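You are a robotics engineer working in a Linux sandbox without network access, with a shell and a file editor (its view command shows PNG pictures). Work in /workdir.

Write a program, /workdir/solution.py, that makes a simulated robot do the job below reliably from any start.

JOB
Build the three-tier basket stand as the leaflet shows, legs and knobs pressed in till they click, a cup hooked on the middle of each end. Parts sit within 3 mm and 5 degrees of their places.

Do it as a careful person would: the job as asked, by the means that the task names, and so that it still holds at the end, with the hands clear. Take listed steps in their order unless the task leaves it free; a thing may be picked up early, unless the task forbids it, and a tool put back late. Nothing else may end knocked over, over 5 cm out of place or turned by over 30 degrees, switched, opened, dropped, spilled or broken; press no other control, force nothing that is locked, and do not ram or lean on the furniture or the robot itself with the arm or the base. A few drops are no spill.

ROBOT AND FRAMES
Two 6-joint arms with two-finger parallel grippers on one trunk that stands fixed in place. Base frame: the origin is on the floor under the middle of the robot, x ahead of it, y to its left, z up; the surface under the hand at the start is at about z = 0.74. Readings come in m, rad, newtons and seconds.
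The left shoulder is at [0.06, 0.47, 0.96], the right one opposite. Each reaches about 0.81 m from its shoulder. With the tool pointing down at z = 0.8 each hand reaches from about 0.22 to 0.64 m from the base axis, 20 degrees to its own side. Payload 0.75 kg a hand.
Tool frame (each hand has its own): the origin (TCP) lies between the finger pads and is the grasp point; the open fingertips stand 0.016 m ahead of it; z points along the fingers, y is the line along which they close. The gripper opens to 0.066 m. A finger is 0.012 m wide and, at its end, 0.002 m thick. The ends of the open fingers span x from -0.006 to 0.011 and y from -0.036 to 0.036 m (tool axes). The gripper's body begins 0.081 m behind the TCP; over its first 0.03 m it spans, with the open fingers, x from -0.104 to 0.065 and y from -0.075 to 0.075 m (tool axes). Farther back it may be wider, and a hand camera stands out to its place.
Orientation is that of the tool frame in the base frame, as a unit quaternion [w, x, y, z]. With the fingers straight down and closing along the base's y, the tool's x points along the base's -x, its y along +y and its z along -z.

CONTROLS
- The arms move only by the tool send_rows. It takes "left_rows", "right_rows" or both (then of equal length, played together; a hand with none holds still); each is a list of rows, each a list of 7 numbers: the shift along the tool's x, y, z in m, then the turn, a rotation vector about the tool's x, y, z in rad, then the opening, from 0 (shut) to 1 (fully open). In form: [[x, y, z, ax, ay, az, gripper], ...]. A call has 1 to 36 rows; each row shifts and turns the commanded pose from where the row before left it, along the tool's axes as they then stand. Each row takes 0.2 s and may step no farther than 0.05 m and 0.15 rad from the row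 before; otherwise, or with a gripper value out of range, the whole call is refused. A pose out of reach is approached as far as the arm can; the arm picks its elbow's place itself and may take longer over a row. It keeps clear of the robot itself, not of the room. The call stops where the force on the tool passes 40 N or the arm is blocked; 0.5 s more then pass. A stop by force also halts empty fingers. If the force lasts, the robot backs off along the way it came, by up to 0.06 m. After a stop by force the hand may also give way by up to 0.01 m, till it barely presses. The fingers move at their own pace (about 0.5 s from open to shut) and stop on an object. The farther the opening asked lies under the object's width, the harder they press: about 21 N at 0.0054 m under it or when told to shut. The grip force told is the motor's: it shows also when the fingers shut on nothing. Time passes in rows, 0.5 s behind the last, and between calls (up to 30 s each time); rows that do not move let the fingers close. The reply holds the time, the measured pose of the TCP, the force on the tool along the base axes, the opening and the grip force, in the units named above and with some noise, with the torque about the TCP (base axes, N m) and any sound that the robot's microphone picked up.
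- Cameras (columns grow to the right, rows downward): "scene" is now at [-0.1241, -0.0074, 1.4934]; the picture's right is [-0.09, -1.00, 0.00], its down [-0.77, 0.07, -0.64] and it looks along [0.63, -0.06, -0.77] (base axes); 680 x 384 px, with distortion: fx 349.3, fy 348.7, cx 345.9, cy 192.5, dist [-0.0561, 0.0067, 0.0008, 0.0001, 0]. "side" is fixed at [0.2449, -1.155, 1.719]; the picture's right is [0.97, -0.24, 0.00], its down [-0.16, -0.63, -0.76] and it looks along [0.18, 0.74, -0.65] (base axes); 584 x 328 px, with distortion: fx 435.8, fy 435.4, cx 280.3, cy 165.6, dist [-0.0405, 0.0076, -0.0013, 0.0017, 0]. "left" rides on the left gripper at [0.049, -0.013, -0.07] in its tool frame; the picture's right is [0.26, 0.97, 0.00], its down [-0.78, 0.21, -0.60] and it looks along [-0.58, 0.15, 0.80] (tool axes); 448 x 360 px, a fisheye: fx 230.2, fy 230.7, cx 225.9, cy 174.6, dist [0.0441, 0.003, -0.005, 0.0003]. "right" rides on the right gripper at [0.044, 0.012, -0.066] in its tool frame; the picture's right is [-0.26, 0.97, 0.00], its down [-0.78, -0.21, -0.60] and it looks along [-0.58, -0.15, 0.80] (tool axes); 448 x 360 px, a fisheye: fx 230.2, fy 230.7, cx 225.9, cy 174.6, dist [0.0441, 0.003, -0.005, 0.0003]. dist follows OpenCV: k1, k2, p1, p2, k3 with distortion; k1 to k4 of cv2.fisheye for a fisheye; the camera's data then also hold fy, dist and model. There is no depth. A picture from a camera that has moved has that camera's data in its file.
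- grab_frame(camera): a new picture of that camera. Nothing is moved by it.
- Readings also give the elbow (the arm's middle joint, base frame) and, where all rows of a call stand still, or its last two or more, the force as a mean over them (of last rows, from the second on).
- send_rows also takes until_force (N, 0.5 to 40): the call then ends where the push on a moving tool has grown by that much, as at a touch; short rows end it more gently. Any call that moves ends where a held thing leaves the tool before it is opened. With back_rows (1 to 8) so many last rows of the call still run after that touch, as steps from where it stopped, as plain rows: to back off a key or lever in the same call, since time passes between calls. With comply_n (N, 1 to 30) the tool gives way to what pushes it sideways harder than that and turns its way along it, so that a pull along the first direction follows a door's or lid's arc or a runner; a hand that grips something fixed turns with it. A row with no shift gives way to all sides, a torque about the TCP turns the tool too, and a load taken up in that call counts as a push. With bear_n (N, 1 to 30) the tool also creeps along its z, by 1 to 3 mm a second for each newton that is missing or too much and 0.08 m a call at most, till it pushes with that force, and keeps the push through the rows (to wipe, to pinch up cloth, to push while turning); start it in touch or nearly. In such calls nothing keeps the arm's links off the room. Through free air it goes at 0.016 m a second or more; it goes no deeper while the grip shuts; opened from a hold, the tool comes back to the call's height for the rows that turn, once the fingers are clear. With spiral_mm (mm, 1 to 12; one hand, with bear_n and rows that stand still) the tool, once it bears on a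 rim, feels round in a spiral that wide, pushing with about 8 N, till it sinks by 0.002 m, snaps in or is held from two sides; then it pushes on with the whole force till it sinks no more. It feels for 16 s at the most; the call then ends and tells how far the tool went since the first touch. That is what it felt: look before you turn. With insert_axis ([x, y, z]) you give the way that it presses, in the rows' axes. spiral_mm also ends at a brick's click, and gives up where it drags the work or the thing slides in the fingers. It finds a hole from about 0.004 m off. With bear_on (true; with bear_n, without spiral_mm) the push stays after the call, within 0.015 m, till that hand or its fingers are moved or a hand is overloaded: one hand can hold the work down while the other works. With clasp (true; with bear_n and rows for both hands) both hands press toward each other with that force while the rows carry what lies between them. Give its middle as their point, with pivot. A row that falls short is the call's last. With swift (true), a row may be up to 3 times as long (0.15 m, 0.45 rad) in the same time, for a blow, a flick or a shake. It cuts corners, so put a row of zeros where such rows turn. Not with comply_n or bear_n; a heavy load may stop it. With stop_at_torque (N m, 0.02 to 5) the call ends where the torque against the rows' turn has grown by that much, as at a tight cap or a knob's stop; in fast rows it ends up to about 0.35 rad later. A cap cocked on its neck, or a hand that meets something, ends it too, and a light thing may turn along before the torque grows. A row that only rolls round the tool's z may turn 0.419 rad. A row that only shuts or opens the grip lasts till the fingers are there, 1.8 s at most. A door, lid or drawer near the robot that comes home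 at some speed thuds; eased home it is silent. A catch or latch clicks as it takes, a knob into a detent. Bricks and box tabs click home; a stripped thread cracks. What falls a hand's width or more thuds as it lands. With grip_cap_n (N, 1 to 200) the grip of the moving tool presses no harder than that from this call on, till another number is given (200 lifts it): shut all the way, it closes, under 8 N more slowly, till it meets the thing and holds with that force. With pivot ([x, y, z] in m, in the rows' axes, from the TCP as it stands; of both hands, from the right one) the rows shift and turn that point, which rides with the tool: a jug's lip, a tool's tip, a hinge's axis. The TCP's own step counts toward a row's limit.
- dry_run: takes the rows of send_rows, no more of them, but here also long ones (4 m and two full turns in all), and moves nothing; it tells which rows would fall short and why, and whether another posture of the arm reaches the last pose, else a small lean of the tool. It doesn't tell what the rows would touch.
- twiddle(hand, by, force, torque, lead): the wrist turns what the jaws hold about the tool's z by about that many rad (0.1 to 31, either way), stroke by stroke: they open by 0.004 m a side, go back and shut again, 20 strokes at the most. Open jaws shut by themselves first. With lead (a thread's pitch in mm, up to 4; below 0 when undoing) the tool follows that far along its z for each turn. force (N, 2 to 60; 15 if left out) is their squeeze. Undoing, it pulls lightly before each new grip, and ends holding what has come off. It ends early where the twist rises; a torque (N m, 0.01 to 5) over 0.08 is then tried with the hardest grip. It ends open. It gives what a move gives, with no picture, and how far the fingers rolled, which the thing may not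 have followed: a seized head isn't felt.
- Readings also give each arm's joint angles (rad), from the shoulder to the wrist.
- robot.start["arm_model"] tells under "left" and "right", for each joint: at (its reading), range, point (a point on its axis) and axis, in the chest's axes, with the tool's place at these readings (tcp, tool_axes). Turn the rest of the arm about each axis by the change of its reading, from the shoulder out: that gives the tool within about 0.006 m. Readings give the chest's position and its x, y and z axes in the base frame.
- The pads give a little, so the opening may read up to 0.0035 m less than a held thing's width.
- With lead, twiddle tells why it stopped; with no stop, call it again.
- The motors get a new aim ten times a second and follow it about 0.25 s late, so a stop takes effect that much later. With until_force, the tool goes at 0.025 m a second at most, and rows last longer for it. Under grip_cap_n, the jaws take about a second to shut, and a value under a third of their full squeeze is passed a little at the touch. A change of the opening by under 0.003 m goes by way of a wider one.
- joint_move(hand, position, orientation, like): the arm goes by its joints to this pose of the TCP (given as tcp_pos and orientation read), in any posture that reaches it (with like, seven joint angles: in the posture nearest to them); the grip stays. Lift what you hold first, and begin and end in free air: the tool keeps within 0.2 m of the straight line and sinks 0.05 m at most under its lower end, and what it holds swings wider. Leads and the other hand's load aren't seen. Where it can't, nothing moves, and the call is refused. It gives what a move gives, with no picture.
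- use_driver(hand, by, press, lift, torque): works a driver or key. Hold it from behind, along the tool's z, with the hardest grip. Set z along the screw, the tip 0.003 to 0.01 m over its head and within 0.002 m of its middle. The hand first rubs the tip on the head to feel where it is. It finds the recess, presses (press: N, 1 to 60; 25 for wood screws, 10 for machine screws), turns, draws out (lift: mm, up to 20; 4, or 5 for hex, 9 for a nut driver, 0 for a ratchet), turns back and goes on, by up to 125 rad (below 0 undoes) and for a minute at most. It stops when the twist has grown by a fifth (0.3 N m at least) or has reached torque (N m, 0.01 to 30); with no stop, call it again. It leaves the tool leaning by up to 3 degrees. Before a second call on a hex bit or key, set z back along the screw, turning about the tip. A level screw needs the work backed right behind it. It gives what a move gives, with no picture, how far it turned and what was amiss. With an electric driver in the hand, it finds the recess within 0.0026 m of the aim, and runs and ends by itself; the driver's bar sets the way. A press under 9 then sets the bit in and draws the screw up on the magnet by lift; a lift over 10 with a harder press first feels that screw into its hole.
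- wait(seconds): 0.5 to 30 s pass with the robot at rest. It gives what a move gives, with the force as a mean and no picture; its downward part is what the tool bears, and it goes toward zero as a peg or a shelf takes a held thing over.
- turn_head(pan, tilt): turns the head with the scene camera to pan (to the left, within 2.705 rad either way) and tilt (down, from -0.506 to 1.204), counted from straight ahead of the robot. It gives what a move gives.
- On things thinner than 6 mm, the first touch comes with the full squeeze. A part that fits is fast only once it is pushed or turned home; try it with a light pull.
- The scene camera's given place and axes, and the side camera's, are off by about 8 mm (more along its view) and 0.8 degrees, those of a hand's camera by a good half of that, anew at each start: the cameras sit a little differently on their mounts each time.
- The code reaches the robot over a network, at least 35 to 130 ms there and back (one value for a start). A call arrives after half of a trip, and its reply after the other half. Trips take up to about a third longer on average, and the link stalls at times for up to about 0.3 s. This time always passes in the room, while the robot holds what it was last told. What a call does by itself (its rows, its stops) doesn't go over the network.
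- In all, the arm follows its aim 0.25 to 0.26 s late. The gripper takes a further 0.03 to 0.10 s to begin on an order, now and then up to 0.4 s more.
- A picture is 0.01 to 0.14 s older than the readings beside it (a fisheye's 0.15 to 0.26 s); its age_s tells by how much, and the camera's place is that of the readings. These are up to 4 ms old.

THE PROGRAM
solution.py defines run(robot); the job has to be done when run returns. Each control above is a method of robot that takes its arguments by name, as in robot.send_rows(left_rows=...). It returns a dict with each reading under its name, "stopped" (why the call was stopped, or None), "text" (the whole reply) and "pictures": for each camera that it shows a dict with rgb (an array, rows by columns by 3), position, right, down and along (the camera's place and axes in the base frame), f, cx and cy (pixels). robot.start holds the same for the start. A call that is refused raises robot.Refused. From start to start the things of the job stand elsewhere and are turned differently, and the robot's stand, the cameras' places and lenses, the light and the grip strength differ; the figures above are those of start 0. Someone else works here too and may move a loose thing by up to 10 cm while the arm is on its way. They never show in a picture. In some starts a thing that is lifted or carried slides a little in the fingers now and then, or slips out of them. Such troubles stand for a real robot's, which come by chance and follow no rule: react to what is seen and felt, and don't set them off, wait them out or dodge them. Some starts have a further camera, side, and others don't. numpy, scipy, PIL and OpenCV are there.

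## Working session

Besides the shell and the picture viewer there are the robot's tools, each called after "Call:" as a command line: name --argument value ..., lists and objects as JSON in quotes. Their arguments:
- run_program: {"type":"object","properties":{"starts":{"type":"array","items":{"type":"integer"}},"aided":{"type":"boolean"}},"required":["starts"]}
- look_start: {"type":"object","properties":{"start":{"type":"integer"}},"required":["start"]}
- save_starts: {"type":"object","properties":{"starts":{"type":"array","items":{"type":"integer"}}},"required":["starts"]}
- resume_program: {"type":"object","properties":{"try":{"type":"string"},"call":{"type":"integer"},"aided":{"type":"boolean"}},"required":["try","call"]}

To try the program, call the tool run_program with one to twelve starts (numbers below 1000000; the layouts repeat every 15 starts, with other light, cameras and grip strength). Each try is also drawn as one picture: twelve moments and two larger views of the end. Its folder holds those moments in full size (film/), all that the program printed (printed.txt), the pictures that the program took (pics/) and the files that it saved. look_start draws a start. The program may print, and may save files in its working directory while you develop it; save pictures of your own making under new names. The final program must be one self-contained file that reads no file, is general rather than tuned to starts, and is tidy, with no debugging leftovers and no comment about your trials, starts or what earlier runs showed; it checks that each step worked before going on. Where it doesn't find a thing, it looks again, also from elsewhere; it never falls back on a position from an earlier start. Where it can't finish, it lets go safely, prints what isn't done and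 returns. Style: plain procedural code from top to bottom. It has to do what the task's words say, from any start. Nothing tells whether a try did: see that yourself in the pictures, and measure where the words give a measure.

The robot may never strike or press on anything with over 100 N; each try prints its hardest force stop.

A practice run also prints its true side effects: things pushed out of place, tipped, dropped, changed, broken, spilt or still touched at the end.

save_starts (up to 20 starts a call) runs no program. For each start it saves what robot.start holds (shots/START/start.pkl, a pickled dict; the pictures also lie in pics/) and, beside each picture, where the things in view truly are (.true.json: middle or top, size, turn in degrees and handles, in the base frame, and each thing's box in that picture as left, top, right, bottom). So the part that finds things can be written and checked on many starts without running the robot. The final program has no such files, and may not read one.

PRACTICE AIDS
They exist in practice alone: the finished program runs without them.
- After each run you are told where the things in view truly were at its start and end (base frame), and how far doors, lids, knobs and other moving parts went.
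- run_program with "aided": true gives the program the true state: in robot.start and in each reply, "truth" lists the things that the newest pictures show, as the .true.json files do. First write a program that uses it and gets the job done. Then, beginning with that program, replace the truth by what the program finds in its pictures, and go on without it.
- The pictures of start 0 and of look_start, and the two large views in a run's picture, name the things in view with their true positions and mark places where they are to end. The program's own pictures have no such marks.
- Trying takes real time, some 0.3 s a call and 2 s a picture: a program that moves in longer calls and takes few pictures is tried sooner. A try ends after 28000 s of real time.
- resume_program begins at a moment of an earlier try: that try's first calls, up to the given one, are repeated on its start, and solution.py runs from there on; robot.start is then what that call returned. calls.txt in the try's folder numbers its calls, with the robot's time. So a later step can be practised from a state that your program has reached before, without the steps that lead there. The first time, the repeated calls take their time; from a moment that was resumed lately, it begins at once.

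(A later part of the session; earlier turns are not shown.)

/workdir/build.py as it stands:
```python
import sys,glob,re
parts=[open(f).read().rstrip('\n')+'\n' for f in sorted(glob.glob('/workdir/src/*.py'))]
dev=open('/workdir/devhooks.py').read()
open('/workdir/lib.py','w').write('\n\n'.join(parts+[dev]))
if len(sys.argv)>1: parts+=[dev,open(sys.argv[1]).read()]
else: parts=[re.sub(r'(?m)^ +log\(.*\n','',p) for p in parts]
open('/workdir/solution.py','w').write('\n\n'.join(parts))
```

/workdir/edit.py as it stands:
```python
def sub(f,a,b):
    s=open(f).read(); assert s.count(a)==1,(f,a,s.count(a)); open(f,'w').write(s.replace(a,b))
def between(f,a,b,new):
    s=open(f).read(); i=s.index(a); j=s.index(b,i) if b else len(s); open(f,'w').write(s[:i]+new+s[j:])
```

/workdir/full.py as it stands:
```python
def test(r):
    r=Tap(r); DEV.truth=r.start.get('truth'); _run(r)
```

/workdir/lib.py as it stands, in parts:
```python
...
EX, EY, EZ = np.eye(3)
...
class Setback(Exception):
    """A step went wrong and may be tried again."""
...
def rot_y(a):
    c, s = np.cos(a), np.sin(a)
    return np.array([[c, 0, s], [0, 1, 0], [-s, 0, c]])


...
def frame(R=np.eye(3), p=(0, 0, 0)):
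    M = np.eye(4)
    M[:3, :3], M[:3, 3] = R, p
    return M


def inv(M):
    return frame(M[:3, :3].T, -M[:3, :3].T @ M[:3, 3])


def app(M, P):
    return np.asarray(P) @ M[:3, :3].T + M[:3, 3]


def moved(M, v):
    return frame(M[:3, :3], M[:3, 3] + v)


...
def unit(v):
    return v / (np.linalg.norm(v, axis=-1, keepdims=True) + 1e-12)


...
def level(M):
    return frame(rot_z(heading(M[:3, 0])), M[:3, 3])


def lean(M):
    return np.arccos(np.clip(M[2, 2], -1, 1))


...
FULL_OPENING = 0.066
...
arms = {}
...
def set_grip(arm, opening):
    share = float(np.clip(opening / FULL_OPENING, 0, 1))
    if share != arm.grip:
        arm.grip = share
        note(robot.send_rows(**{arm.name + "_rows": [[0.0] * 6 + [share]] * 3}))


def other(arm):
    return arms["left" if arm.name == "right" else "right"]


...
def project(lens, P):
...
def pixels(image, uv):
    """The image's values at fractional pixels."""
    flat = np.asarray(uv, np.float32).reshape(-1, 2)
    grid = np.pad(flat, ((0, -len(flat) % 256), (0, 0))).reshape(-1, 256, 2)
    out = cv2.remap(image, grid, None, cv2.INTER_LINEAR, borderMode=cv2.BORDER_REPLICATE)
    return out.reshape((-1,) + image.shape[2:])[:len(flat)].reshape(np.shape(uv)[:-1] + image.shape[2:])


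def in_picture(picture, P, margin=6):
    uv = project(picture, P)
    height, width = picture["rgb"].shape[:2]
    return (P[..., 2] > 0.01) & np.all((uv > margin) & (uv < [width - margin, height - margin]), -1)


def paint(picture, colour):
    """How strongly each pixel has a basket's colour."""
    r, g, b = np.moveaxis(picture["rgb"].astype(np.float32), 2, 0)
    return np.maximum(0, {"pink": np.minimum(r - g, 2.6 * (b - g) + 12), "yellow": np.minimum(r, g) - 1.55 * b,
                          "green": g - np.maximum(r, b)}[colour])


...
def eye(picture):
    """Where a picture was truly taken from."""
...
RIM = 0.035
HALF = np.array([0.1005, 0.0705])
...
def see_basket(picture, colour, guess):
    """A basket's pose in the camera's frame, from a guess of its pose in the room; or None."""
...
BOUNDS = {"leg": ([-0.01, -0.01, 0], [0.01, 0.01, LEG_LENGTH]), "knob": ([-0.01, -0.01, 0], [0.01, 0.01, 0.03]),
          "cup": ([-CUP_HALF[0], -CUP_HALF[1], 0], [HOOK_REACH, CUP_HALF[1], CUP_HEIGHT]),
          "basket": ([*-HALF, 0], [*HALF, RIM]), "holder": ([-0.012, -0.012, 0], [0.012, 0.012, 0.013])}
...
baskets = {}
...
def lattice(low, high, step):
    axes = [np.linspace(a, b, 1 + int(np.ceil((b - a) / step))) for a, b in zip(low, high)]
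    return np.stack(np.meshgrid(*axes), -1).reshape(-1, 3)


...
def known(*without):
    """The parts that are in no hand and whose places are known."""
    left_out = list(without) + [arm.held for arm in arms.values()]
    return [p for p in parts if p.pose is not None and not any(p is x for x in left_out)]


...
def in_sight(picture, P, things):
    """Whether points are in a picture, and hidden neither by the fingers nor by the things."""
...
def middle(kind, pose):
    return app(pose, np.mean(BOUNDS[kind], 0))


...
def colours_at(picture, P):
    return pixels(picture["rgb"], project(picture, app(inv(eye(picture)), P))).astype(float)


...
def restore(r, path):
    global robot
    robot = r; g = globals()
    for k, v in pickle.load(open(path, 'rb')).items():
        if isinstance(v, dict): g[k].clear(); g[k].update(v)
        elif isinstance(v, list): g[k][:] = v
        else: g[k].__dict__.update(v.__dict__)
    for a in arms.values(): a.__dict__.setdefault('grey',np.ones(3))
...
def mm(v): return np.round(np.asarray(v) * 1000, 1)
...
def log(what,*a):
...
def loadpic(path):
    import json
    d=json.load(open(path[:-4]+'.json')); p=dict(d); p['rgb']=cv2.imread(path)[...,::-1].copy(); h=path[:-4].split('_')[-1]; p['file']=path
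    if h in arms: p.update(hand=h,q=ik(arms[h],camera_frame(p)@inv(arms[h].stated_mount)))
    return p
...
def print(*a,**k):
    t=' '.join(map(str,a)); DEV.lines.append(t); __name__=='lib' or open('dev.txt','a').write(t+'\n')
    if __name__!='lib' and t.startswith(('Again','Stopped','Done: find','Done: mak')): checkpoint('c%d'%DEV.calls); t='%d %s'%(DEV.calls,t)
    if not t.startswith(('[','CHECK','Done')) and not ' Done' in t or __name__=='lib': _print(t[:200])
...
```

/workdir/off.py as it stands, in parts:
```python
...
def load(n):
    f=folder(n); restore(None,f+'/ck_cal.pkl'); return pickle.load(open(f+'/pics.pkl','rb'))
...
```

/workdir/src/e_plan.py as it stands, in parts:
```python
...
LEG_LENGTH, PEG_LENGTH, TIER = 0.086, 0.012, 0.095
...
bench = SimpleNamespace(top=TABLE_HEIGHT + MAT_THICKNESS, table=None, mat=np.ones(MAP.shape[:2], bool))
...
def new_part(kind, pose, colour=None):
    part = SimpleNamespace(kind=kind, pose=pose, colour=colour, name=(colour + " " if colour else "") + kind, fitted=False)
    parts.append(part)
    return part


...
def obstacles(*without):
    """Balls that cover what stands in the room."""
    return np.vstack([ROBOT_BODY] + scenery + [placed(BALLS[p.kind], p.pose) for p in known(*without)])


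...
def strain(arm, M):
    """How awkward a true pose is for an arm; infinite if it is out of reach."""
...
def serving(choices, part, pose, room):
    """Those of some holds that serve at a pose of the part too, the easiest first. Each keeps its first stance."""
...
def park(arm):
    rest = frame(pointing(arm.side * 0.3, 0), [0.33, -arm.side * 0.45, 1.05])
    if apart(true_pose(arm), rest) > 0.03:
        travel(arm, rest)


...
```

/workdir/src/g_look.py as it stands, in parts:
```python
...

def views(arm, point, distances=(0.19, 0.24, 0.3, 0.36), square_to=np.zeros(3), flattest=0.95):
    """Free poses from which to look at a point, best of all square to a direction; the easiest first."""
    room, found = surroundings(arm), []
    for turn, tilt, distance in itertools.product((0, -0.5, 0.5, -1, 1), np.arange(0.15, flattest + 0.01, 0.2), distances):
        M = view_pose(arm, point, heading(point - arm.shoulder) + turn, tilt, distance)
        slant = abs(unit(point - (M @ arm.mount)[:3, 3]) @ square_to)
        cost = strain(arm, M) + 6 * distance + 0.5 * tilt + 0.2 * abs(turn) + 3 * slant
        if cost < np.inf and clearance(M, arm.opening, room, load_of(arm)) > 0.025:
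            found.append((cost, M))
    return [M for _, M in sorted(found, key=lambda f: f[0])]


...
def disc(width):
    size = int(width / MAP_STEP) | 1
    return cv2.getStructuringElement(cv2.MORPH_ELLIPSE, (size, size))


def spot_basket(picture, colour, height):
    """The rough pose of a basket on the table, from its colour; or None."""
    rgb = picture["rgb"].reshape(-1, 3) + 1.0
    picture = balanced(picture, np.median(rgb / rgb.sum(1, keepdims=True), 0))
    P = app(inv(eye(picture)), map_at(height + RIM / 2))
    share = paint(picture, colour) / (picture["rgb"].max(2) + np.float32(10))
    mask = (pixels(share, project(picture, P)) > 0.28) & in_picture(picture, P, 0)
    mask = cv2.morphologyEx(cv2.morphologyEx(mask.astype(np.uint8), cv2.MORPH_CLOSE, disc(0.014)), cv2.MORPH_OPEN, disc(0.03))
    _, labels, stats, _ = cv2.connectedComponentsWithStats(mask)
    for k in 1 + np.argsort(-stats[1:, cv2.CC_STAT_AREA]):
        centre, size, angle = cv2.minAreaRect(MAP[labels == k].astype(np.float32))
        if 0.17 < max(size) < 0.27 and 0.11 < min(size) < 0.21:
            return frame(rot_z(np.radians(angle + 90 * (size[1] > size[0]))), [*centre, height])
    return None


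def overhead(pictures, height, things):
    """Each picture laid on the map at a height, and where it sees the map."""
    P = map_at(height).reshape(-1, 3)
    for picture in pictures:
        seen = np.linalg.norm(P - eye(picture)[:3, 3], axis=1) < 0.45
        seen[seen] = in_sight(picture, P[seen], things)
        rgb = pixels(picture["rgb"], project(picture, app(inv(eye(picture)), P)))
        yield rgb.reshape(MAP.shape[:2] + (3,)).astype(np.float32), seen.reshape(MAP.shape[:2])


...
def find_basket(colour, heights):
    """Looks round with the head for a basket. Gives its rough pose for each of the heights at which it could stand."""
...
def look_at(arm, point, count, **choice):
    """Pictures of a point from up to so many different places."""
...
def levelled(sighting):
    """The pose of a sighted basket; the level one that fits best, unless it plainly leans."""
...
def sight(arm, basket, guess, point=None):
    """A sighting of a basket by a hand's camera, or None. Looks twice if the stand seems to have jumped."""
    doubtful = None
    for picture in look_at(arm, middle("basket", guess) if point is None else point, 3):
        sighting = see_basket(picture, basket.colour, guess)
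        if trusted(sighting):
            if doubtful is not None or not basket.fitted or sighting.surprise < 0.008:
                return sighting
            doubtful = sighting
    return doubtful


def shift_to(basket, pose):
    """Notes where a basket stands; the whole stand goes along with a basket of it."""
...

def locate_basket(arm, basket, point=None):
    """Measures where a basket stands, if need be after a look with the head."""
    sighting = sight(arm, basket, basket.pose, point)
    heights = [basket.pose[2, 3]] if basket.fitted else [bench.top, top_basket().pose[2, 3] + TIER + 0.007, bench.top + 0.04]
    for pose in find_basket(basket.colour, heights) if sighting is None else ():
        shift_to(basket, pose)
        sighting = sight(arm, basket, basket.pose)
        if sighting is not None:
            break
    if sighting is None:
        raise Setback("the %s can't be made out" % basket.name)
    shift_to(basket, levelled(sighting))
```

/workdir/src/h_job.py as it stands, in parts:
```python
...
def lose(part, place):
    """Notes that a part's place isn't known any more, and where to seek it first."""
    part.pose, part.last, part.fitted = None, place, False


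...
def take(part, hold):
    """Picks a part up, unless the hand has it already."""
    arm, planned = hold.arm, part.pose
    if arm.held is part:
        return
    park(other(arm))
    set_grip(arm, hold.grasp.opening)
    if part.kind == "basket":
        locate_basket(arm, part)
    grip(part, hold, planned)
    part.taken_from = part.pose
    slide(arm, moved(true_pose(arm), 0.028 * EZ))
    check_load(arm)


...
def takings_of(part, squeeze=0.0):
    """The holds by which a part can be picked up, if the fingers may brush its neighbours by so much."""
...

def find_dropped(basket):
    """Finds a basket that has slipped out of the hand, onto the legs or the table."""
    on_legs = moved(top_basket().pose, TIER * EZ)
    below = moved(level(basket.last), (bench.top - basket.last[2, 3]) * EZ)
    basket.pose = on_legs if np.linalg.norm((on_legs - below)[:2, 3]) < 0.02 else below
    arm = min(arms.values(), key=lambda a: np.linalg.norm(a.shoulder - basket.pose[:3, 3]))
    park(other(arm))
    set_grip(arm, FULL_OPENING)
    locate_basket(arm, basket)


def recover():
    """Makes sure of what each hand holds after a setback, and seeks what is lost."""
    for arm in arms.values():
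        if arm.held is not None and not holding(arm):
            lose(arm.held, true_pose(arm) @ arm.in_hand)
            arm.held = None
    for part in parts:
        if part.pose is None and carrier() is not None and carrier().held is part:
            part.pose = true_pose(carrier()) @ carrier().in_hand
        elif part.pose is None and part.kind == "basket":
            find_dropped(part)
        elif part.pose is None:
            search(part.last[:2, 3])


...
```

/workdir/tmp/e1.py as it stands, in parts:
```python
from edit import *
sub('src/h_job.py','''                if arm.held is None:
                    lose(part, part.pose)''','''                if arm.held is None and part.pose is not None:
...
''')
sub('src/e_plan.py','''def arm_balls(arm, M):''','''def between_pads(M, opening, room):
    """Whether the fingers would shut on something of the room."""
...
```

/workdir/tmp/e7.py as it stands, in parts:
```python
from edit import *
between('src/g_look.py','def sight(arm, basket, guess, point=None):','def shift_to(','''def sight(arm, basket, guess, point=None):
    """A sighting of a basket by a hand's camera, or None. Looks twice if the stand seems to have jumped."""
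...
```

```bash
cd /workdir && cat src/f_small.py | sed -n 1,141p; sed -n 1,40p src/d_calib.py; cat exp19.py
```

```text
# ---------------------------------------------------------------- seeing small parts

def lathe(*profile):
    a = np.arange(24) * np.pi / 12
    return np.vstack([np.c_[r * np.cos(a), r * np.sin(a), np.full(24, z)] for r, z in profile])


def rounded_box(half, radius, *heights):
    return np.array([[x * (half[0] - radius + radius * np.cos(a)), y * (half[1] - radius + radius * np.sin(a)), z]
                     for x in (-1, 1) for y in (-1, 1) for a in np.linspace(0, np.pi / 2, 4) for z in heights])


def solid(*clouds, hollow=None):
    """A shape made of convex pieces: their planes, and points on its edges with direction, length and both faces' normals."""
    planes, samples = [], []
    for cloud in clouds + (() if hollow is None else (hollow,)):
        hull = ConvexHull(cloud)
        if cloud is not hollow:
            planes.append(np.unique(hull.equations.round(6), axis=0))
        for f, g in ((f, g) for f, near in enumerate(hull.neighbors) for g in near if f < g):
            a, b = cloud[np.intersect1d(hull.simplices[f], hull.simplices[g])]
            normals = hull.equations[[f, g], :3]
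            if cloud is hollow:
                if min(a[2], b[2]) < cloud[:, 2].max() - 1e-6:
                    continue
                normals = [EZ, -EZ] if normals[0] @ normals[1] < 0.9999 else [EZ, EZ]
            if normals[0] @ normals[1] < 0.9999:
                count = int(np.ceil(np.linalg.norm(b - a) / 0.003))
                samples += [[a + (b - a) * (k + 0.5) / count, (b - a) / count, *normals] for k in range(count)]
    return SimpleNamespace(planes=planes, samples=np.array(samples))


SHAPES = {
    "leg": solid(lathe((0.003, 0), (0.0055, 0.0025), (0.0055, 0.012)), lathe((0.01, 0.012), (0.01, 0.014)),
                 lathe((0.008, 0.014), (0.008, 0.072)), lathe((0.0055, 0.072), (0.0055, 0.0835), (0.003, 0.086))),
    "knob": solid(lathe((0.0033, 0), (0.0056, 0.0025), (0.0056, 0.012)),
                  lathe((0.0097, 0.012), (0.0098, 0.024), (0.0076, 0.0285), (0.0045, 0.03))),
    "holder": solid(lathe((0.012, 0), (0.012, 0.013)), hollow=lathe((0.006, 0), (0.006, 0.013))),
    "cup": solid(rounded_box(CUP_HALF, 0.005, 0, 0.0428),
                 box_corners([0.0155, -0.014, 0.0428], [HOOK_REACH, 0.014, CUP_HEIGHT]),
                 box_corners([0.0235, -0.014, 0.03], [HOOK_REACH, 0.014, 0.0428]),
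                 hollow=rounded_box(CUP_HALF - 0.002, 0.003, 0, 0.0428)),
    "basket": solid(box_corners([*-HALF, 0], [*HALF, GRID_HEIGHT]),
                    *[box_corners([*(s * corner * HALF), 0], [*(s * HALF - 0.003 * s * (corner > 0)), RIM])
                      for s in (-1, 1) for corner in (np.array([1, -1]), np.array([-1, 1]))]),
}


def hidden_by(planes, origin, P, slack=0.0003):
    """Whether a convex piece lies between the origin and each point."""
    start = (planes[:, :3] @ origin + planes[:, 3] + slack)[:, None]
    rise = planes[:, :3] @ (P - origin).T
    t = -start / np.where(np.abs(rise) < 1e-12, 1e-12, rise)
    return np.where(rise < 0, t, 0).max(0, initial=0) < np.where(rise >= 0, t, 1).min(0, initial=1)


def in_sight(picture, P, things):
    """Whether points are in a picture, and hidden neither by the fingers nor by the things."""
    E = eye(picture)
    seen = in_picture(picture, app(inv(E), P))
    screens = [(thing.pose, SHAPES[thing.kind].planes) for thing in things if thing.pose is not None]
    if "hand" in picture:
        screens.append((E @ inv(arms[picture["hand"]].mount), [finger(picture["opening"], s) for s in (-1, 1)]))
    for M, pieces in screens:
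        for planes in pieces:
            seen[seen] = ~hidden_by(planes, app(inv(M), E[:3, 3]), app(inv(M), P[seen]))
    return seen


def outline(picture, kind, pose, things):
    """The visible points of a part's edges in its own frame, their steps along the edge, and which lie on its contour."""
    P, D, N1, N2 = np.moveaxis(SHAPES[kind].samples, 1, 0)
    camera = app(inv(pose), eye(picture)[:3, 3])
    a, b = ((camera - P) * N1).sum(1) > 0, ((camera - P) * N2).sum(1) > 0
    seen = (a != b) | (a & b & ((N1 * N2).sum(1) < 0.5))
    for planes in SHAPES[kind].planes:
        seen[seen] = ~hidden_by(planes, camera, P[seen] + 0.0004 * unit(N1 + N2)[seen], slack=0)
    between = [t for t in things if t.pose is not None and np.linalg.norm(t.pose[:3, 3] - pose[:3, 3]) < 0.25]
    seen[seen] = in_sight(picture, app(pose, P[seen]), between)
    return P[seen], D[seen], (a != b)[seen]


def edge_fields(picture):
    """Adds to a picture its colour gradient's tensor, and the same as a direction with a strength up to one."""
    if "tensor" not in picture:
        image = cv2.GaussianBlur(np.log(picture["rgb"] + np.float32(25)), (0, 0), 0.8)
        tint = image - image.mean(2, keepdims=True)
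        gx, gy = (cv2.Sobel(image + tint, cv2.CV_32F, *d, scale=0.125) for d in ((1, 0), (0, 1)))
        xx, yy, xy = (gx * gx).sum(2), (gy * gy).sum(2), (gx * gy).sum(2)
        picture["tensor"] = np.dstack([xx - yy, 2 * xy])
        picture["grain"] = picture["tensor"] / (xx + yy + 0.03 ** 2)[..., None]
    return picture


def doubled(n):
    return np.stack([n[..., 0] ** 2 - n[..., 1] ** 2, 2 * n[..., 0] * n[..., 1]], -1)


def agreement(pictures, kind, poses, things):
    """How well the pictures' edges follow a part's at each of several poses near the first: about 0 for nothing, 1 at best."""
    total, length = np.zeros(len(poses)), 0.02
    for picture in pictures:
        P, D, contour = outline(picture, kind, poses[0], things)
        if len(P):
            M = inv(eye(picture)) @ np.array(poses)
            n = edge_normals(picture, M[0], P, D)[1]
            weights = np.linalg.norm(np.cross(D, unit(inv(M[0])[:3, 3] - P)), axis=1) * np.where(contour, 1, 0.5)
            uv = project(picture, P @ M[:, :3, :3].transpose(0, 2, 1) + M[:, None, :3, 3])
            total += (pixels(edge_fields(picture)["grain"], uv) * doubled(n)).sum(2) @ weights
            length += weights.sum()
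    return total / length


def nearest_edges(picture, uv, n, reach):
    """How far along n an edge lies from each pixel, and how clear it is."""
    s = np.arange(-reach - 0.5, reach + 0.6, 0.5)
    A = (pixels(edge_fields(picture)["tensor"], uv[:, None] + s[:, None] * n[:, None]) * doubled(n)[:, None]).sum(2)
    A = np.sqrt(np.maximum(A, 0))
    clear = A[:, 1:-1] / (A[:, 1:-1] + 0.03) * ((A[:, 1:-1] > A[:, :-2]) & (A[:, 1:-1] >= A[:, 2:]))
    m, i = np.arange(len(uv)), (clear / (1 + 0.5 * (s[1:-1] / reach) ** 2)).argmax(1) + 1
    return s[i] + 0.5 * parabola_top(A[m, i - 1], A[m, i], A[m, i + 1]), clear[m, i - 1]


def refine(pictures, kind, pose, things, loose, axes=None, reaches=(3, 2, 2)):
    """Draws a part's pose to the pictures' edges; loose tells how freely it may shift and turn along the axes."""
    axes = frame(p=app(pose, np.mean(BOUNDS[kind], 0))) if axes is None else axes
    x, base = np.zeros(6), inv(axes) @ pose
    for reach in reaches:
        matches = []
        for picture in pictures:
            P, D, contour = outline(picture, kind, axes @ shift(x) @ base, things)
            if len(P):
                M = inv(eye(picture)) @ axes
                uv, n = edge_normals(picture, M @ shift(x) @ base, P, D)
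                off, clear = nearest_edges(picture, uv, n, reach)
                scale = clear * np.sqrt(np.linalg.norm(D, axis=1) / 0.003) * np.where(contour, 1, 0.7) / (0.35 * reach)
                matches.append((picture, M, app(base, P), uv + n * off[:, None], n * scale[:, None]))
        if matches:
            x = fit(lambda x: np.concatenate([((project(picture, app(M @ shift(x), P)) - edge) * n).sum(1)
                                              for picture, M, P, edge, n in matches]), x, loose, rounds=2, soft=1.2)[0]
    return axes @ shift(x) @ base
# ---------------------------------------------------------------- calibration

FINGER_OUTLINE = np.array([[0.01405, 0.04446, -0.012], [0.00883, 0.03342, 0.01368],
                           [-0.00108, 0.033, 0.01273], [-0.01778, 0.03749, -0.035]])
TABLE_HEIGHT, MAT_THICKNESS = 0.74, 0.009


def finger_edges():
    points, directions = [], []
    for s in (-1, 1):
        corners = FINGER_OUTLINE * [1, s, 1]
        for a, b, n in zip(corners, corners[1:], (8, 4, 14)):
            points.append(np.linspace(a, b, n + 2)[1:-1])
            directions.append(np.tile(s * unit(b - a), (n, 1)))
    return np.vstack(points), np.vstack(directions)


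def find_mount(arm, pictures):
    """Finds where the camera sits on the hand, from the outline of the open fingers."""
    image = np.mean([p["rgb"].mean(2) for p in pictures], 0).astype(np.float32)
    P, D = finger_edges()
    stated = arm.stated_mount
    n = edge_normals(arm.lens, inv(stated), P, D)[1]
    steps = np.mgrid[-28:29:1.5, -20:21:1.5, -28:29:1.5].reshape(3, -1).T / 1000
    uv = project(arm.lens, app(inv(stated), P[::2] - steps[:, None]))
    dark = np.clip(1.6 - cv2.GaussianBlur(image, (0, 0), 1) / (0.45 * np.percentile(image, 70)), 0, 1)
    step = steps[(pixels(dark, uv - 3 * n[::2]) - pixels(dark, uv + 3 * n[::2])).sum(1).argmax()]
    x = np.r_[step, 0, 0, 0]

    def mount(x):
        return frame(stated[:3, :3] @ rot(x[3:]), stated[:3, 3] + x[:3])

    for reach in (7, 4, 2, 2):
        uv, n = edge_normals(arm.lens, inv(mount(x)), P, D)
        edge = uv + n * steepest(image, uv, n, reach)[0][:, None]
        x, _, r = fit(lambda x: ((project(arm.lens, app(inv(mount(x)), P)) - edge) * n).sum(1) / (0.2 * reach),
                      x, [0.015] * 3 + [0.005] * 3)
    arm.mount = arm.finger_mount = mount(x)
    return np.median(np.abs(r)) < 1.5

def test(r):
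    r=resume(r,'053_start84/ck_c471.pkl')
    go_on(r,6)
```

```bash
cd /workdir && cat > t8.py <<'EOF'
from off import *
import time
def painted(picture, colour):
    return (paint(picture, colour) / (picture["rgb"].max(2) + np.float32(10)) > 0.28).astype(np.float32)
def spot_tumbled(pictures, colour, near):
    masks = [cv2.blur(cv2.morphologyEx(painted(p, colour), cv2.MORPH_CLOSE, np.ones((9, 9))), (7, 7)) for p in pictures]
    P, chance = lattice(*BOUNDS["basket"], 0.051) - RIM / 2 * EZ, np.random.default_rng(0)
    R, centres = Rotation.identity(100), np.tile(near, (100, 1))
    for spread in np.geomspace(1, 0.02, 20):
        R = Rotation.from_rotvec(chance.normal(0, spread, (3000, 3))) * R[np.arange(3000) % 100]
        centres = chance.normal(0, 0.08 * spread, (3000, 3)) + centres[np.arange(3000) % 100]
        points = P @ R.as_matrix().transpose(0, 2, 1) + centres[:, None]
        cover = sum(pixels(mask, project(p, Q)) * in_picture(p, Q, 0) for p, mask in zip(pictures, masks) for Q in [app(inv(eye(p)), points)])
        best = np.argsort(-cover.sum(1))[:100]
        R, centres = R[best], centres[best]
    print('cover',cover.mean(1).max()/len(pictures))
    poses = [frame(R[0].as_matrix() @ rot_y(a), centres[0]) @ frame(p=-RIM / 2 * EZ) for a in (0, np.pi)]
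    return sorted(poses, key=lean)
f='runs/056_start107'
restore(None,f+'/ck_c663.pkl'); pics=[p for p in pickle.load(open(f+'/pics.pkl','rb')) if 645<p['call']<=705]
sc=[loadpic(f+'/pics/%d_scene.png'%k) for k in (657,660,663)]
for sel in (pics[:3],pics[:3]+sc[:1],pics[:4]+sc[:1]):
    t=time.time(); poses=spot_tumbled(sel,'green',np.r_[baskets['green'].last[:2,3],.85]); print(time.time()-t)
    for M in poses:
        print(mm(middle('basket',M)),np.degrees(lean(M)),M[:3,2]*100, M[:3,0]*100)
        for p in pics[:7]:
            s=see_basket(p,'green',M)
            if s: X=eye(p)@s.pose; print('   ',p['call'],s.count,mm(middle('basket',X)),np.degrees(lean(X)))
EOF
python3 t8.py
```

```text
Traceback (most recent call last):
  File "/workdir/t8.py", line 21, in <module>
    sc=[loadpic(f+'/pics/%d_scene.png'%k) for k in (657,660,663)]
        ~~~~~~~^^^^^^^^^^^^^^^^^^^^^^^^^^
  File "/workdir/lib.py", line 2380, in loadpic
    d=json.load(open(path[:-4]+'.json')); p=dict(d); p['rgb']=cv2.imread(path)[...,::-1].copy(); h=path[:-4].split('_')[-1]; p['file']=path
                ~~~~^^^^^^^^^^^^^^^^^^^
FileNotFoundError: [Errno 2] No such file or directory: 'runs/056_start107/pics/657_scene.json'
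```

```bash
cd /workdir && ls runs/056_start107/pics | grep scene.png | tr '\n' ' '; sed -i 's/for k in (657,660,663)/for k in (891,894,897)/' t8.py; python3 t8.py
```

```text
000_scene.png 008_scene.png 011_scene.png 014_scene.png 712_scene.png 715_scene.png 718_scene.png 731_scene.png 734_scene.png 737_scene.png 751_scene.png 754_scene.png 757_scene.png 771_scene.png 774_scene.png 777_scene.png 791_scene.png 794_scene.png 797_scene.png 811_scene.png 814_scene.png 817_scene.png 831_scene.png 834_scene.png 837_scene.png 851_scene.png 854_scene.png 857_scene.png 871_scene.png 874_scene.png 877_scene.png 891_scene.png 894_scene.png 897_scene.png 911_scene.png 914_scene.png 917_scene.png cover 1.0
0.7943079471588135
[550.6  99.9 366.7] 72.87306479173934 [30.9 90.4 29.4] [-34.8  39.6 -85. ]
[550.6  99.9 366.7] 107.12693520826068 [-30.9 -90.4 -29.4] [ 34.8 -39.6  85. ]
cover 0.75
0.8233950138092041
[482.7  27.7 488.8] 58.03751513408141 [12.8 83.9 52.9] [ 25.6  48.8 -83.5]
[482.7  27.7 488.8] 121.9624848659186 [-12.8 -83.9 -52.9] [-25.6 -48.8  83.5]
cover 0.6
1.0776050090789795
[532.8 196.1 221.6] 83.11452452789558 [99.3 -1.3 12. ] [ 10.2  61.7 -78. ]
[532.8 196.1 221.6] 96.88547547210443 [-99.3   1.3 -12. ] [-10.2 -61.7  78. ]
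```

```bash
cd /workdir && cat > tmp/st.py <<'EOF'
def painted(picture, colour):
    return (paint(picture, colour) / (picture["rgb"].max(2) + np.float32(10)) > 0.28).astype(np.float32)

def spot_tumbled(pictures, basket, near):
    """The two rough poses of a basket, lying any way, in which it covers what has its colour in the pictures."""
    chance, rays = np.random.default_rng(0), []
    for picture in pictures:
        P = near + chance.normal(0, 0.1, (500, 3))
        P = P[in_sight(picture, P, known(basket))]
        mask = cv2.morphologyEx(painted(picture, basket.colour), cv2.MORPH_CLOSE, np.ones((11, 11)))
        rays.append((eye(picture)[:3, 3], P - eye(picture)[:3, 3], 2 * colours_at(dict(picture, rgb=mask), P) - 0.8))
    R, centres, parent = Rotation.identity(40), np.tile(near, (40, 1)), np.arange(1200) % 40
    for spread in np.geomspace(1, 0.02, 20):
        R = Rotation.from_rotvec(chance.normal(0, spread, (1200, 3))) * R[parent]
        centres, merit = chance.normal(0, 0.08 * spread, (1200, 3)) + centres[parent], 0
        for origin, ways, worth in rays:
            start, ways = R.inv().apply(origin - centres)[:, :, None], R.inv().as_matrix() @ ways.T
            half = np.sign(ways) * np.r_[HALF, RIM / 2][:, None]
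            merit += (((-half - start) / ways).max(1) < ((half - start) / ways).min(1)) @ worth
        R, centres = R[np.argsort(-merit)[:40]], centres[np.argsort(-merit)[:40]]
    return sorted((frame(R[0].as_matrix() @ rot_y(a), centres[0]) @ frame(p=-RIM / 2 * EZ) for a in (0, np.pi)), key=lean)
EOF
cat > t8.py <<'EOF'
from off import *
import time
exec(open('tmp/st.py').read())
f='runs/056_start107'
restore(None,f+'/ck_c663.pkl'); pics=[p for p in pickle.load(open(f+'/pics.pkl','rb')) if 645<p['call']<=705]
sc=[loadpic(f+'/pics/%d_scene.png'%k) for k in (891,894,897)]
for sel in (pics[:3],pics[:3]+sc[:1],pics[:4]+sc[:1],sc[:1],sc[:1]+pics[:1]):
    t=time.time(); poses=spot_tumbled(sel,baskets['green'],np.r_[baskets['green'].last[:2,3],.85]); print(time.time()-t)
    for M in poses:
        print(mm(middle('basket',M)),np.degrees(lean(M)),M[:3,2]*100, M[:3,0]*100)
        for p in pics[:7]:
            s=see_basket(p,'green',M)
            if s: X=eye(p)@s.pose; print('   ',p['call'],s.count,mm(middle('basket',X)),np.degrees(lean(X)))
EOF
python3 t8.py
```

```text
0.4142017364501953
[ 454.3 -266.6  848.8] 77.06324824834432 [ 13.3 -96.6  22.4] [-1.9 22.3 97.5]
    649 [80, 1, 9] [ 455.3 -265.7  852.1] 76.550016324448
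    651 [41, 1, 9] [ 455.4 -267.7  853.3] 76.74590401658229
    653 [92, 1, 20] [ 455.6 -265.3  851.8] 76.69148719776135
    668 [58, 0, 4] [ 454.7 -267.7  852.3] 76.41586208904408
    670 [65, 2, 8] [ 455.4 -266.4  851.8] 76.1721847281366
    672 [29, 0, 11] [ 456.9 -265.5  849.5] 75.4922826050498
[ 454.3 -266.6  848.8] 102.93675175165568 [-13.3  96.6 -22.4] [  1.9 -22.3 -97.5]
    649 [80, 0, 0] [ 450.8 -240.5  845.9] 103.52353277918793
    651 [6, 0, 3] [ 453.4 -257.4  858.2] 95.07283434763835
    653 [92, 0, 0] [ 451.2 -240.2  845.7] 103.40055120073598
    670 [65, 0, 0] [ 450.1 -241.5  845.5] 103.79269718808328
0.6454195976257324
[ 453.1 -269.2  850.7] 76.96489681990468 [ 16.7 -96.   22.6] [  2.7 -22.4 -97.4]
    649 [80, 1, 9] [ 455.3 -265.7  852.1] 76.54992816364985
    651 [41, 1, 9] [ 455.4 -267.7  853.3] 76.74598075283791
    653 [92, 1, 20] [ 455.6 -265.3  851.8] 76.691731293326
    668 [58, 0, 4] [ 454.7 -267.7  852.3] 76.41580226603831
    670 [65, 2, 8] [ 455.4 -266.4  851.8] 76.17253450968114
    672 [29, 0, 11] [ 456.9 -265.5  849.5] 75.49258946694323
[ 453.1 -269.2  850.7] 103.03510318009533 [-16.7  96.  -22.6] [-2.7 22.4 97.4]
    649 [9, 0, 0] [ 487.  -255.5  850.9] 118.74634134788926
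    653 [92, 0, 0] [ 451.2 -240.2  845.7] 103.40054916852498
    670 [65, 0, 0] [ 450.1 -241.5  845.5] 103.79267733314036
    672 [33, 0, 0] [ 451.9 -240.5  842.1] 105.14820761024887
0.7640645503997803
[ 453.2 -268.2  850.6] 77.57809284185693 [ 16.7 -96.2  21.5] [  1.3 -21.6 -97.6]
    649 [80, 1, 9] [ 455.3 -265.7  852.1] 76.5499673499874
    651 [41, 1, 9] [ 455.4 -267.7  853.3] 76.7458550225664
    653 [92, 1, 20] [ 455.6 -265.3  851.8] 76.69165155379511
    668 [58, 0, 4] [ 454.7 -267.7  852.3] 76.41594767657651
    670 [65, 2, 8] [ 455.4 -266.4  851.8] 76.17249782393787
    672 [29, 0, 11] [ 456.9 -265.5  849.5] 75.49162658797377
[ 453.2 -268.2  850.6] 102.42190715814307 [-16.7  96.2 -21.5] [-1.3 21.6 97.6]
    649 [80, 0, 0] [ 450.8 -240.5  845.9] 103.52355866789125
    653 [92, 0, 0] [ 451.2 -240.2  845.7] 103.40054882019041
    670 [65, 0, 0] [ 450.1 -241.5  845.5] 103.79272842000074
    672 [7, 0, 1] [ 434.7 -252.8  830.8] 114.70161302846745
0.24774885177612305
[ 480.1 -285.6  840.7] 51.797956240266785 [-11.7 -77.7  61.8] [-86.2 -23.  -45.1]
[ 480.1 -285.6  840.7] 128.20204375973321 [ 11.7  77.7 -61.8] [86.2 23.  45.1]
    649 [16, 1, 0] [ 421.1 -254.1  832.9] 95.91221466959041
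0.35392284393310547
[ 455.  -266.4  856.3] 73.74290904459437 [ 19.4 -94.   28. ] [  3.8 -27.8 -96. ]
    649 [80, 1, 9] [ 455.3 -265.7  852.1] 76.54997089721786
    651 [41, 1, 9] [ 455.4 -267.7  853.3] 76.74612171354862
    653 [92, 1, 20] [ 455.6 -265.3  851.8] 76.69173061902175
    668 [58, 0, 4] [ 454.7 -267.7  852.3] 76.41602037119951
    670 [65, 2, 8] [ 455.4 -266.4  851.8] 76.17252643487606
    672 [32, 0, 3] [ 456.8 -262.   860.9] 74.83119716098678
[ 455.  -266.4  856.3] 106.25709095540563 [-19.4  94.  -28. ] [-3.8 27.8 96. ]
    649 [4, 1, 0] [ 465.3 -258.1  794.7] 134.6155439940588
    653 [92, 0, 0] [ 451.2 -240.2  845.7] 103.40056264988947
    670 [65, 0, 0] [ 450.1 -241.5  845.5] 103.79276087298241
```

```bash
cd /workdir && cat > tmp/e2.py <<'EOF'
from edit import *
g='src/g_look.py'
sub(g,'''def views(arm, point, distances=(0.19, 0.24, 0.3, 0.36), square_to=np.zeros(3), flattest=0.95):
    """Free poses from which to look at a point, best of all square to a direction; the easiest first."""''',
'''def views(arm, point, distances=(0.19, 0.24, 0.3, 0.36), square_to=np.zeros(3), side=np.zeros(3), flattest=0.95):
    """Free poses from which to look at a point, best of all square to one direction and from one side; the easiest first."""''')
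sub(g,'''        slant = abs(unit(point - (M @ arm.mount)[:3, 3]) @ square_to)
        cost = strain(arm, M) + 6 * distance + 0.5 * tilt + 0.2 * abs(turn) + 3 * slant
''','''        ray = unit(point - (M @ arm.mount)[:3, 3])
        cost = strain(arm, M) + 6 * distance + 0.5 * tilt + 0.2 * abs(turn) + 3 * abs(ray @ square_to) + 2 * ray @ side
''')
sub(g,'''def spot_basket(picture, colour, height):''','''def painted(picture, colour):
    """Which pixels have a basket's colour, as ones and zeros."""
    return (paint(picture, colour) > 0.28 * (picture["rgb"].max(2) + np.float32(10))).astype(np.uint8)


def spot_basket(picture, colour, height):''')
sub(g,'''    share = paint(picture, colour) / (picture["rgb"].max(2) + np.float32(10))
    mask = (pixels(share, project(picture, P)) > 0.28) & in_picture(picture, P, 0)
    mask = cv2.morphologyEx(cv2.morphologyEx(mask.astype(np.uint8), cv2.MORPH_CLOSE, disc(0.014)), cv2.MORPH_OPEN, disc(0.03))
''','''    share = paint(picture, colour) / (picture["rgb"].max(2) + np.float32(10))
    mask = (pixels(share, project(picture, P)) > 0.28) & in_picture(picture, P, 0)
    mask = cv2.morphologyEx(cv2.morphologyEx(mask.astype(np.uint8), cv2.MORPH_CLOSE, disc(0.014)), cv2.MORPH_OPEN, disc(0.03))
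''')
sub(g,'''def painted(picture, colour):
    """Which pixels have a basket's colour, as ones and zeros."""
    return (paint(picture, colour) > 0.28 * (picture["rgb"].max(2) + np.float32(10))).astype(np.uint8)
''','''def purity(picture, colour):
    """The share that a basket's colour has in each pixel's brightness."""
    return paint(picture, colour) / (picture["rgb"].max(2) + np.float32(10))
''')
sub(g,'''    share = paint(picture, colour) / (picture["rgb"].max(2) + np.float32(10))
    mask = (pixels(share, project(picture, P)) > 0.28)''','''    mask = (pixels(purity(picture, colour), project(picture, P)) > 0.28)''')
sub(g,'''def overhead(pictures, height, things):''','''def spot_tumbled(pictures, basket, near):
    """The two rough poses of a basket, lying any way, in which it covers what has its colour in the pictures."""
    chance, rays = np.random.default_rng(0), []
    for picture in pictures:
        P = near + chance.normal(0, 0.1, (600, 3))
        P = P[in_sight(picture, P, known(basket))]
        image = cv2.morphologyEx(purity(picture, basket.colour), cv2.MORPH_CLOSE, np.ones((11, 11)))
        coloured = pixels(image, project(picture, app(inv(eye(picture)), P))) > 0.28
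        rays.append((eye(picture)[:3, 3], P - eye(picture)[:3, 3], coloured - 0.4))
    R, centres, parents = Rotation.identity(50), np.tile(near, (50, 1)), np.arange(2000) % 50
    for spread in np.geomspace(1, 0.02, 24):
        R = Rotation.from_rotvec(chance.normal(0, spread, (2000, 3))) * R[parents]
        centres, merit = chance.normal(0, 0.08 * spread, (2000, 3)) + centres[parents], np.zeros(2000)
        for origin, ways, worth in rays:
            start, ways = R.inv().apply(origin - centres)[:, :, None], R.inv().as_matrix() @ ways.T
            half = np.sign(ways) * np.r_[HALF, RIM / 2][:, None]
            merit += (((-half - start) / ways).max(1) < ((half - start) / ways).min(1)) @ worth
        R, centres = R[np.argsort(-merit)[:50]], centres[np.argsort(-merit)[:50]]
    return sorted((frame(R[0].as_matrix() @ rot_y(a), centres[0]) @ frame(p=-RIM / 2 * EZ) for a in (0, np.pi)), key=lean)


def overhead(pictures, height, things):''')
sub(g,'''middle("basket", guess) if point is None else point, 3):''','''middle("basket", guess) if point is None else point, 3, side=guess[:3, 2] - EZ):''')
between(g,'def locate_basket(',None,'''def locate_basket(arm, basket, point=None):
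    """Measures where a basket stands, if need be after a look with the head."""
    sighting = sight(arm, basket, basket.pose, point)
    height = basket.pose[2, 3] if basket.fitted else bench.top
    for pose in find_basket(basket.colour, [height]) if sighting is None else ():
        shift_to(basket, pose)
        sighting = sight(arm, basket, basket.pose)
    if sighting is None:
        if not basket.fitted:
            lose(basket, basket.pose)
        raise Setback("the %s can't be made out" % basket.name)
    shift_to(basket, levelled(sighting))


def find_dropped(basket):
    """Finds a basket that is lost. It may lean on something, so the first looks are from afar."""
    near, pictures = np.r_[basket.last[:2, 3], (basket.last[2, 3] + bench.top + RIM) / 2], []
    for arm in sorted(arms.values(), key=lambda a: -np.linalg.norm(a.shoulder - near)):
        park(other(arm))
        set_grip(arm, FULL_OPENING)
        pictures += look_at(arm, near, 3, distances=(0.3, 0.35, 0.4))
    for pose in spot_tumbled(pictures, basket, near):
        basket.pose = pose
        sighting = sight(arm, basket, pose)
        log("held", pose, sighting)
        if sighting is not None:
            return shift_to(basket, levelled(sighting))
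    basket.pose = moved(level(pose), (bench.top - pose[2, 3]) * EZ)
    locate_basket(arm, basket)
''')
h='src/h_job.py'
between(h,'def find_dropped(','def recover(','')
sub(h,'''    part.taken_from = part.pose
''','''    if part.kind != "basket" or lean(part.pose) < 0.03 and part.pose[2, 3] < bench.top + 0.005:
        part.taken_from = part.pose
''')
sub('src/e_plan.py','''    part = SimpleNamespace(kind=kind, pose=pose, colour=colour, name=(colour + " " if colour else "") + kind, fitted=False)
''','''    name = (colour + " " if colour else "") + kind
    part = SimpleNamespace(kind=kind, pose=pose, colour=colour, name=name, fitted=False, taken_from=pose)
''')
EOF
PYTHONPATH=. python3 tmp/e2.py; python3 build.py full.py; grep -n 'find_basket(' src/*.py
cat > t8.py <<'EOF'
from off import *
import time
f='runs/056_start107'
restore(None,f+'/ck_c663.pkl'); pics=[p for p in pickle.load(open(f+'/pics.pkl','rb')) if 645<p['call']<=705]
b=baskets['green']; b.pose=None; near=np.r_[b.last[:2, 3], (b.last[2, 3] + bench.top + RIM) / 2]; print(near)
for a in arms.values(): a.opening=.066; print(a.name,len(views(a,near,distances=(0.3, 0.35, 0.4))))
t=time.time(); poses=spot_tumbled(pics[:3],b,near); print(time.time()-t)
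b.pose=levelled(see_basket(pics[0],'green',poses[0])); print(mm(b.pose))
goal=moved(baskets['yellow'].pose,TIER*EZ)
T=takings_of(b); print([(h.arm.name,round(h.cost,1),mm(h.grasp.pose[:3,3])) for h in T])
print([(h.arm.name,round(h.cost,1)) for h in serving(T,b,goal,obstacles(b))])
for M in views(arms['right'],middle('basket',b.pose),side=b.pose[:3,2]-EZ)[:5]: print(mm(M[:3,3]),mm(M[:3,2]))
EOF
python3 t8.py
```

```text
src/g_look.py:250:def find_basket(colour, heights):
src/g_look.py:457:        poses = find_basket(colour, [bench.top]) or find_basket(colour, [bench.top + 0.02, bench.top - 0.02])
src/g_look.py:523:    for pose in find_basket(basket.colour, [height]) if sighting is None else ():
[ 0.5 -0.3  0.9]
left 10
right 71
1.1028268337249756
[[  38.4  984.6  170.3  452.3]
 [-229.4  174.6 -957.5 -249. ]
 [-972.6   -2.3  232.6  848. ]
 [   0.     0.     0.  1000. ]]
[('right', np.float64(0.4), array([ 2.5, 68.6, 28.7])), ('right', np.float64(0.4), array([ -2.5, -68.6,  28.7])), ('right', np.float64(0.4), array([  2.5, -68.6,  28.7])), ('right', np.float64(0.4), array([-2.5, 68.6, 28.7])), ('right', np.float64(0.4), array([  2.8, -68.6,  28.2])), ('right', np.float64(0.4), array([-2.8, 68.6, 28.2])), ('right', np.float64(0.4), array([ 2.8, 68.6, 28.2])), ('right', np.float64(0.4), array([ -2.8, -68.6,  28.2])), ('right', np.float64(0.4), array([  2.9, -68.6,  27.6])), ('right', np.float64(0.4), array([-2.9, 68.6, 27.6])), ('right', np.float64(0.5), array([  3. , -68.6,  27. ])), ('right', np.float64(0.5), array([-3. , 68.6, 27. ])), ('right', np.float64(0.5), array([ 2.9, 68.6, 27.6])), ('right', np.float64(0.5), array([ -2.9, -68.6,  27.6])), ('right', np.float64(0.6), array([-22.5,  68.6,  28.7])), ('right', np.float64(0.6), array([ 22.5, -68.6,  28.7])), ('right',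 np.float64(0.6), array([-22.5, -68.6,  28.7])), ('right', np.float64(0.6), array([22.5, 68.6, 28.7])), ('right', np.float64(0.6), array([27.5, 68.6, 28.7])), ('right', np.float64(0.6), array([-27.5, -68.6,  28.7])), ('right', np.float64(0.6), array([-22.2, -68.6,  28.2])), ('right', np.float64(0.6), array([22.2, 68.6, 28.2])), ('right', np.float64(0.6), array([-22.2,  68.6,  28.2])), ('right', np.float64(0.6), array([ 22.2, -68.6,  28.2])), ('right', np.float64(0.6), array([-22.1, -68.6,  27.6])), ('right', np.float64(0.6), array([22.1, 68.6, 27.6])), ('right', np.float64(0.6), array([ 27.5, -68.6,  28.7])), ('right', np.float64(0.6), array([-27.5,  68.6,  28.7])), ('right', np.float64(0.6), array([ 27.8, -68.6,  28.2])), ('right', np.float64(0.6), array([-27.8,  68.6,  28.2])), ('right', np.float64(0.6), array([-22. , -68.6,  27. ])), ('right', np.float64(0.6), array([22. , 68.6, 27. ])), ('right', np.float64(0.6), array([ 27.9, -68.6,  27.6])), ('right', np.float64(0.6), array([-27.9,  68.6,  27.6])), ('right', np.float64(0.6), array([27.8, 68.6, 28.2])), ('right', np.float64(0.6), array([-27.8, -68.6,  28.2])), ('right', np.float64(0.6), array([-22.1,  68.6,  27.6])), ('right', np.float64(0.6), array([ 22.1, -68.6,  27.6])), ('right', np.float64(0.7), array([-22. ,  68.6,  27. ])), ('right', np.float64(0.7), array([ 22. , -68.6,  27. ])), ('right', np.float64(0.7), array([-47.5,  68.6,  28.7])), ('right', np.float64(0.7), array([ 47.5, -68.6,  28.7])), ('right', np.float64(0.7), array([-47.5, -68.6,  28.7])), ('right', np.float64(0.7), array([47.5, 68.6, 28.7])), ('right', np.float64(0.7), array([-47.2,  68.6,  28.2])), ('right', np.float64(0.7), array([ 47.2, -68.6,  28.2])), ('right', np.float64(0.7), array([-47.2, -68.6,  28.2])), ('right', np.float64(0.7), array([47.2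, 68.6, 28.2])), ('right', np.float64(0.7), array([-47.1, -68.6,  27.6])), ('right', np.float64(0.7), array([47.1, 68.6, 27.6])), ('right', np.float64(0.7), array([52.5, 68.6, 28.7])), ('right', np.float64(0.7), array([-52.5, -68.6,  28.7])), ('right', np.float64(0.8), array([-47. , -68.6,  27. ])), ('right', np.float64(0.8), array([47. , 68.6, 27. ])), ('right', np.float64(0.8), array([-47.1,  68.6,  27.6])), ('right', np.float64(0.8), array([ 47.1, -68.6,  27.6])), ('right', np.float64(0.8), array([-28. ,  68.6,  27. ])), ('right', np.float64(0.8), array([ 28. , -68.6,  27. ])), ('right', np.float64(0.8), array([-47. ,  68.6,  27. ])), ('right', np.float64(0.8), array([ 47. , -68.6,  27. ])), ('right', np.float64(0.9), array([ -3. , -68.6,  27. ])), ('right', np.float64(0.9), array([ 3. , 68.6, 27. ])), ('right', np.float64(0.9), array([-28. , -68.6,  27. ])), ('right', np.float64(0.9), array([28. , 68.6, 27. ])), ('right', np.float64(0.9), array([-53. ,  68.6,  27. ])), ('right', np.float64(0.9), array([ 53. , -68.6,  27. ])), ('right', np.float64(1.0), array([-53. , -68.6,  27. ])), ('right', np.float64(1.0), array([53. , 68.6, 27. ])), ('right', np.float64(1.2), array([-52.9,  68.6,  27.6])), ('right', np.float64(1.2), array([ 52.9, -68.6,  27.6])), ('right', np.float64(1.2), array([-27.9, -68.6,  27.6])), ('right', np.float64(1.2), array([27.9, 68.6, 27.6])), ('right', np.float64(1.3), array([-52.9, -68.6,  27.6])), ('right', np.float64(1.3), array([52.9, 68.6, 27.6])), ('right', np.float64(1.8), array([ 52.5, -68.6,  28.7])), ('right', np.float64(1.8), array([-52.5,  68.6,  28.7])), ('right', np.float64(1.8), array([ 52.8, -68.6,  28.2])), ('right', np.float64(1.8), array([-52.8,  68.6,  28.2]))]
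[('right', np.float64(0.5)), ('right', np.float64(0.5)), ('right', np.float64(0.5)), ('right', np.float64(0.5)), ('right', np.float64(0.6)), ('right', np.float64(0.6)), ('right', np.float64(0.6)), ('right', np.float64(0.6)), ('right', np.float64(0.7)), ('right', np.float64(0.7)), ('right', np.float64(0.7)), ('right', np.float64(0.7)), ('right', np.float64(0.7)), ('right', np.float64(0.7)), ('right', np.float64(0.7)), ('right', np.float64(0.7)), ('right', np.float64(0.7)), ('right', np.float64(0.7)), ('right', np.float64(0.8)), ('right', np.float64(0.8)), ('right', np.float64(0.8)), ('right', np.float64(0.8)), ('right', np.float64(0.8)), ('right', np.float64(0.8)), ('right', np.float64(0.8)), ('right', np.float64(0.8)), ('right', np.float64(0.8)), ('right', np.float64(0.8)), ('right', np.float64(0.9)), ('right', np.float64(0.9)), ('right', np.float64(0.9)), ('right', np.float64(0.9)), ('right', np.float64(0.9)), ('right', np.float64(0.9)), ('right', np.float64(0.9)), ('right', np.float64(0.9)), ('right', np.float64(0.9)), ('right', np.float64(0.9)), ('right', np.float64(1.0)), ('right', np.float64(1.0)), ('right', np.float64(1.0)), ('right', np.float64(1.0)), ('right', np.float64(1.1)), ('right', np.float64(1.1)), ('right', np.float64(1.1)), ('right', np.float64(1.1)), ('right', np.float64(1.3)), ('right', np.float64(1.3)), ('right', np.float64(1.3)), ('right', np.float64(1.3)), ('right', np.float64(1.3)), ('right', np.float64(1.3)), ('right', np.float64(1.3)), ('right', np.float64(1.3)), ('right', np.float64(1.4)), ('right', np.float64(1.4)), ('right', np.float64(1.4)), ('right', np.float64(1.4)), ('right', np.float64(2.2)), ('right', np.float64(2.2)), ('right', np.float64(2.9)), ('right', np.float64(2.9))]
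[ 460.6 -353.2  923.3] [  76.2  809.8 -581.7]
[ 462.  -337.4  939.1] [  63.9  678.6 -731.7]
[ 456.2 -399.4  941.8] [  76.2  809.8 -581.7]
[ 463.8 -318.8  951.4] [  49.   520.4 -852.5]
[ 458.1 -379.   966.4] [  63.9  678.6 -731.7]
```

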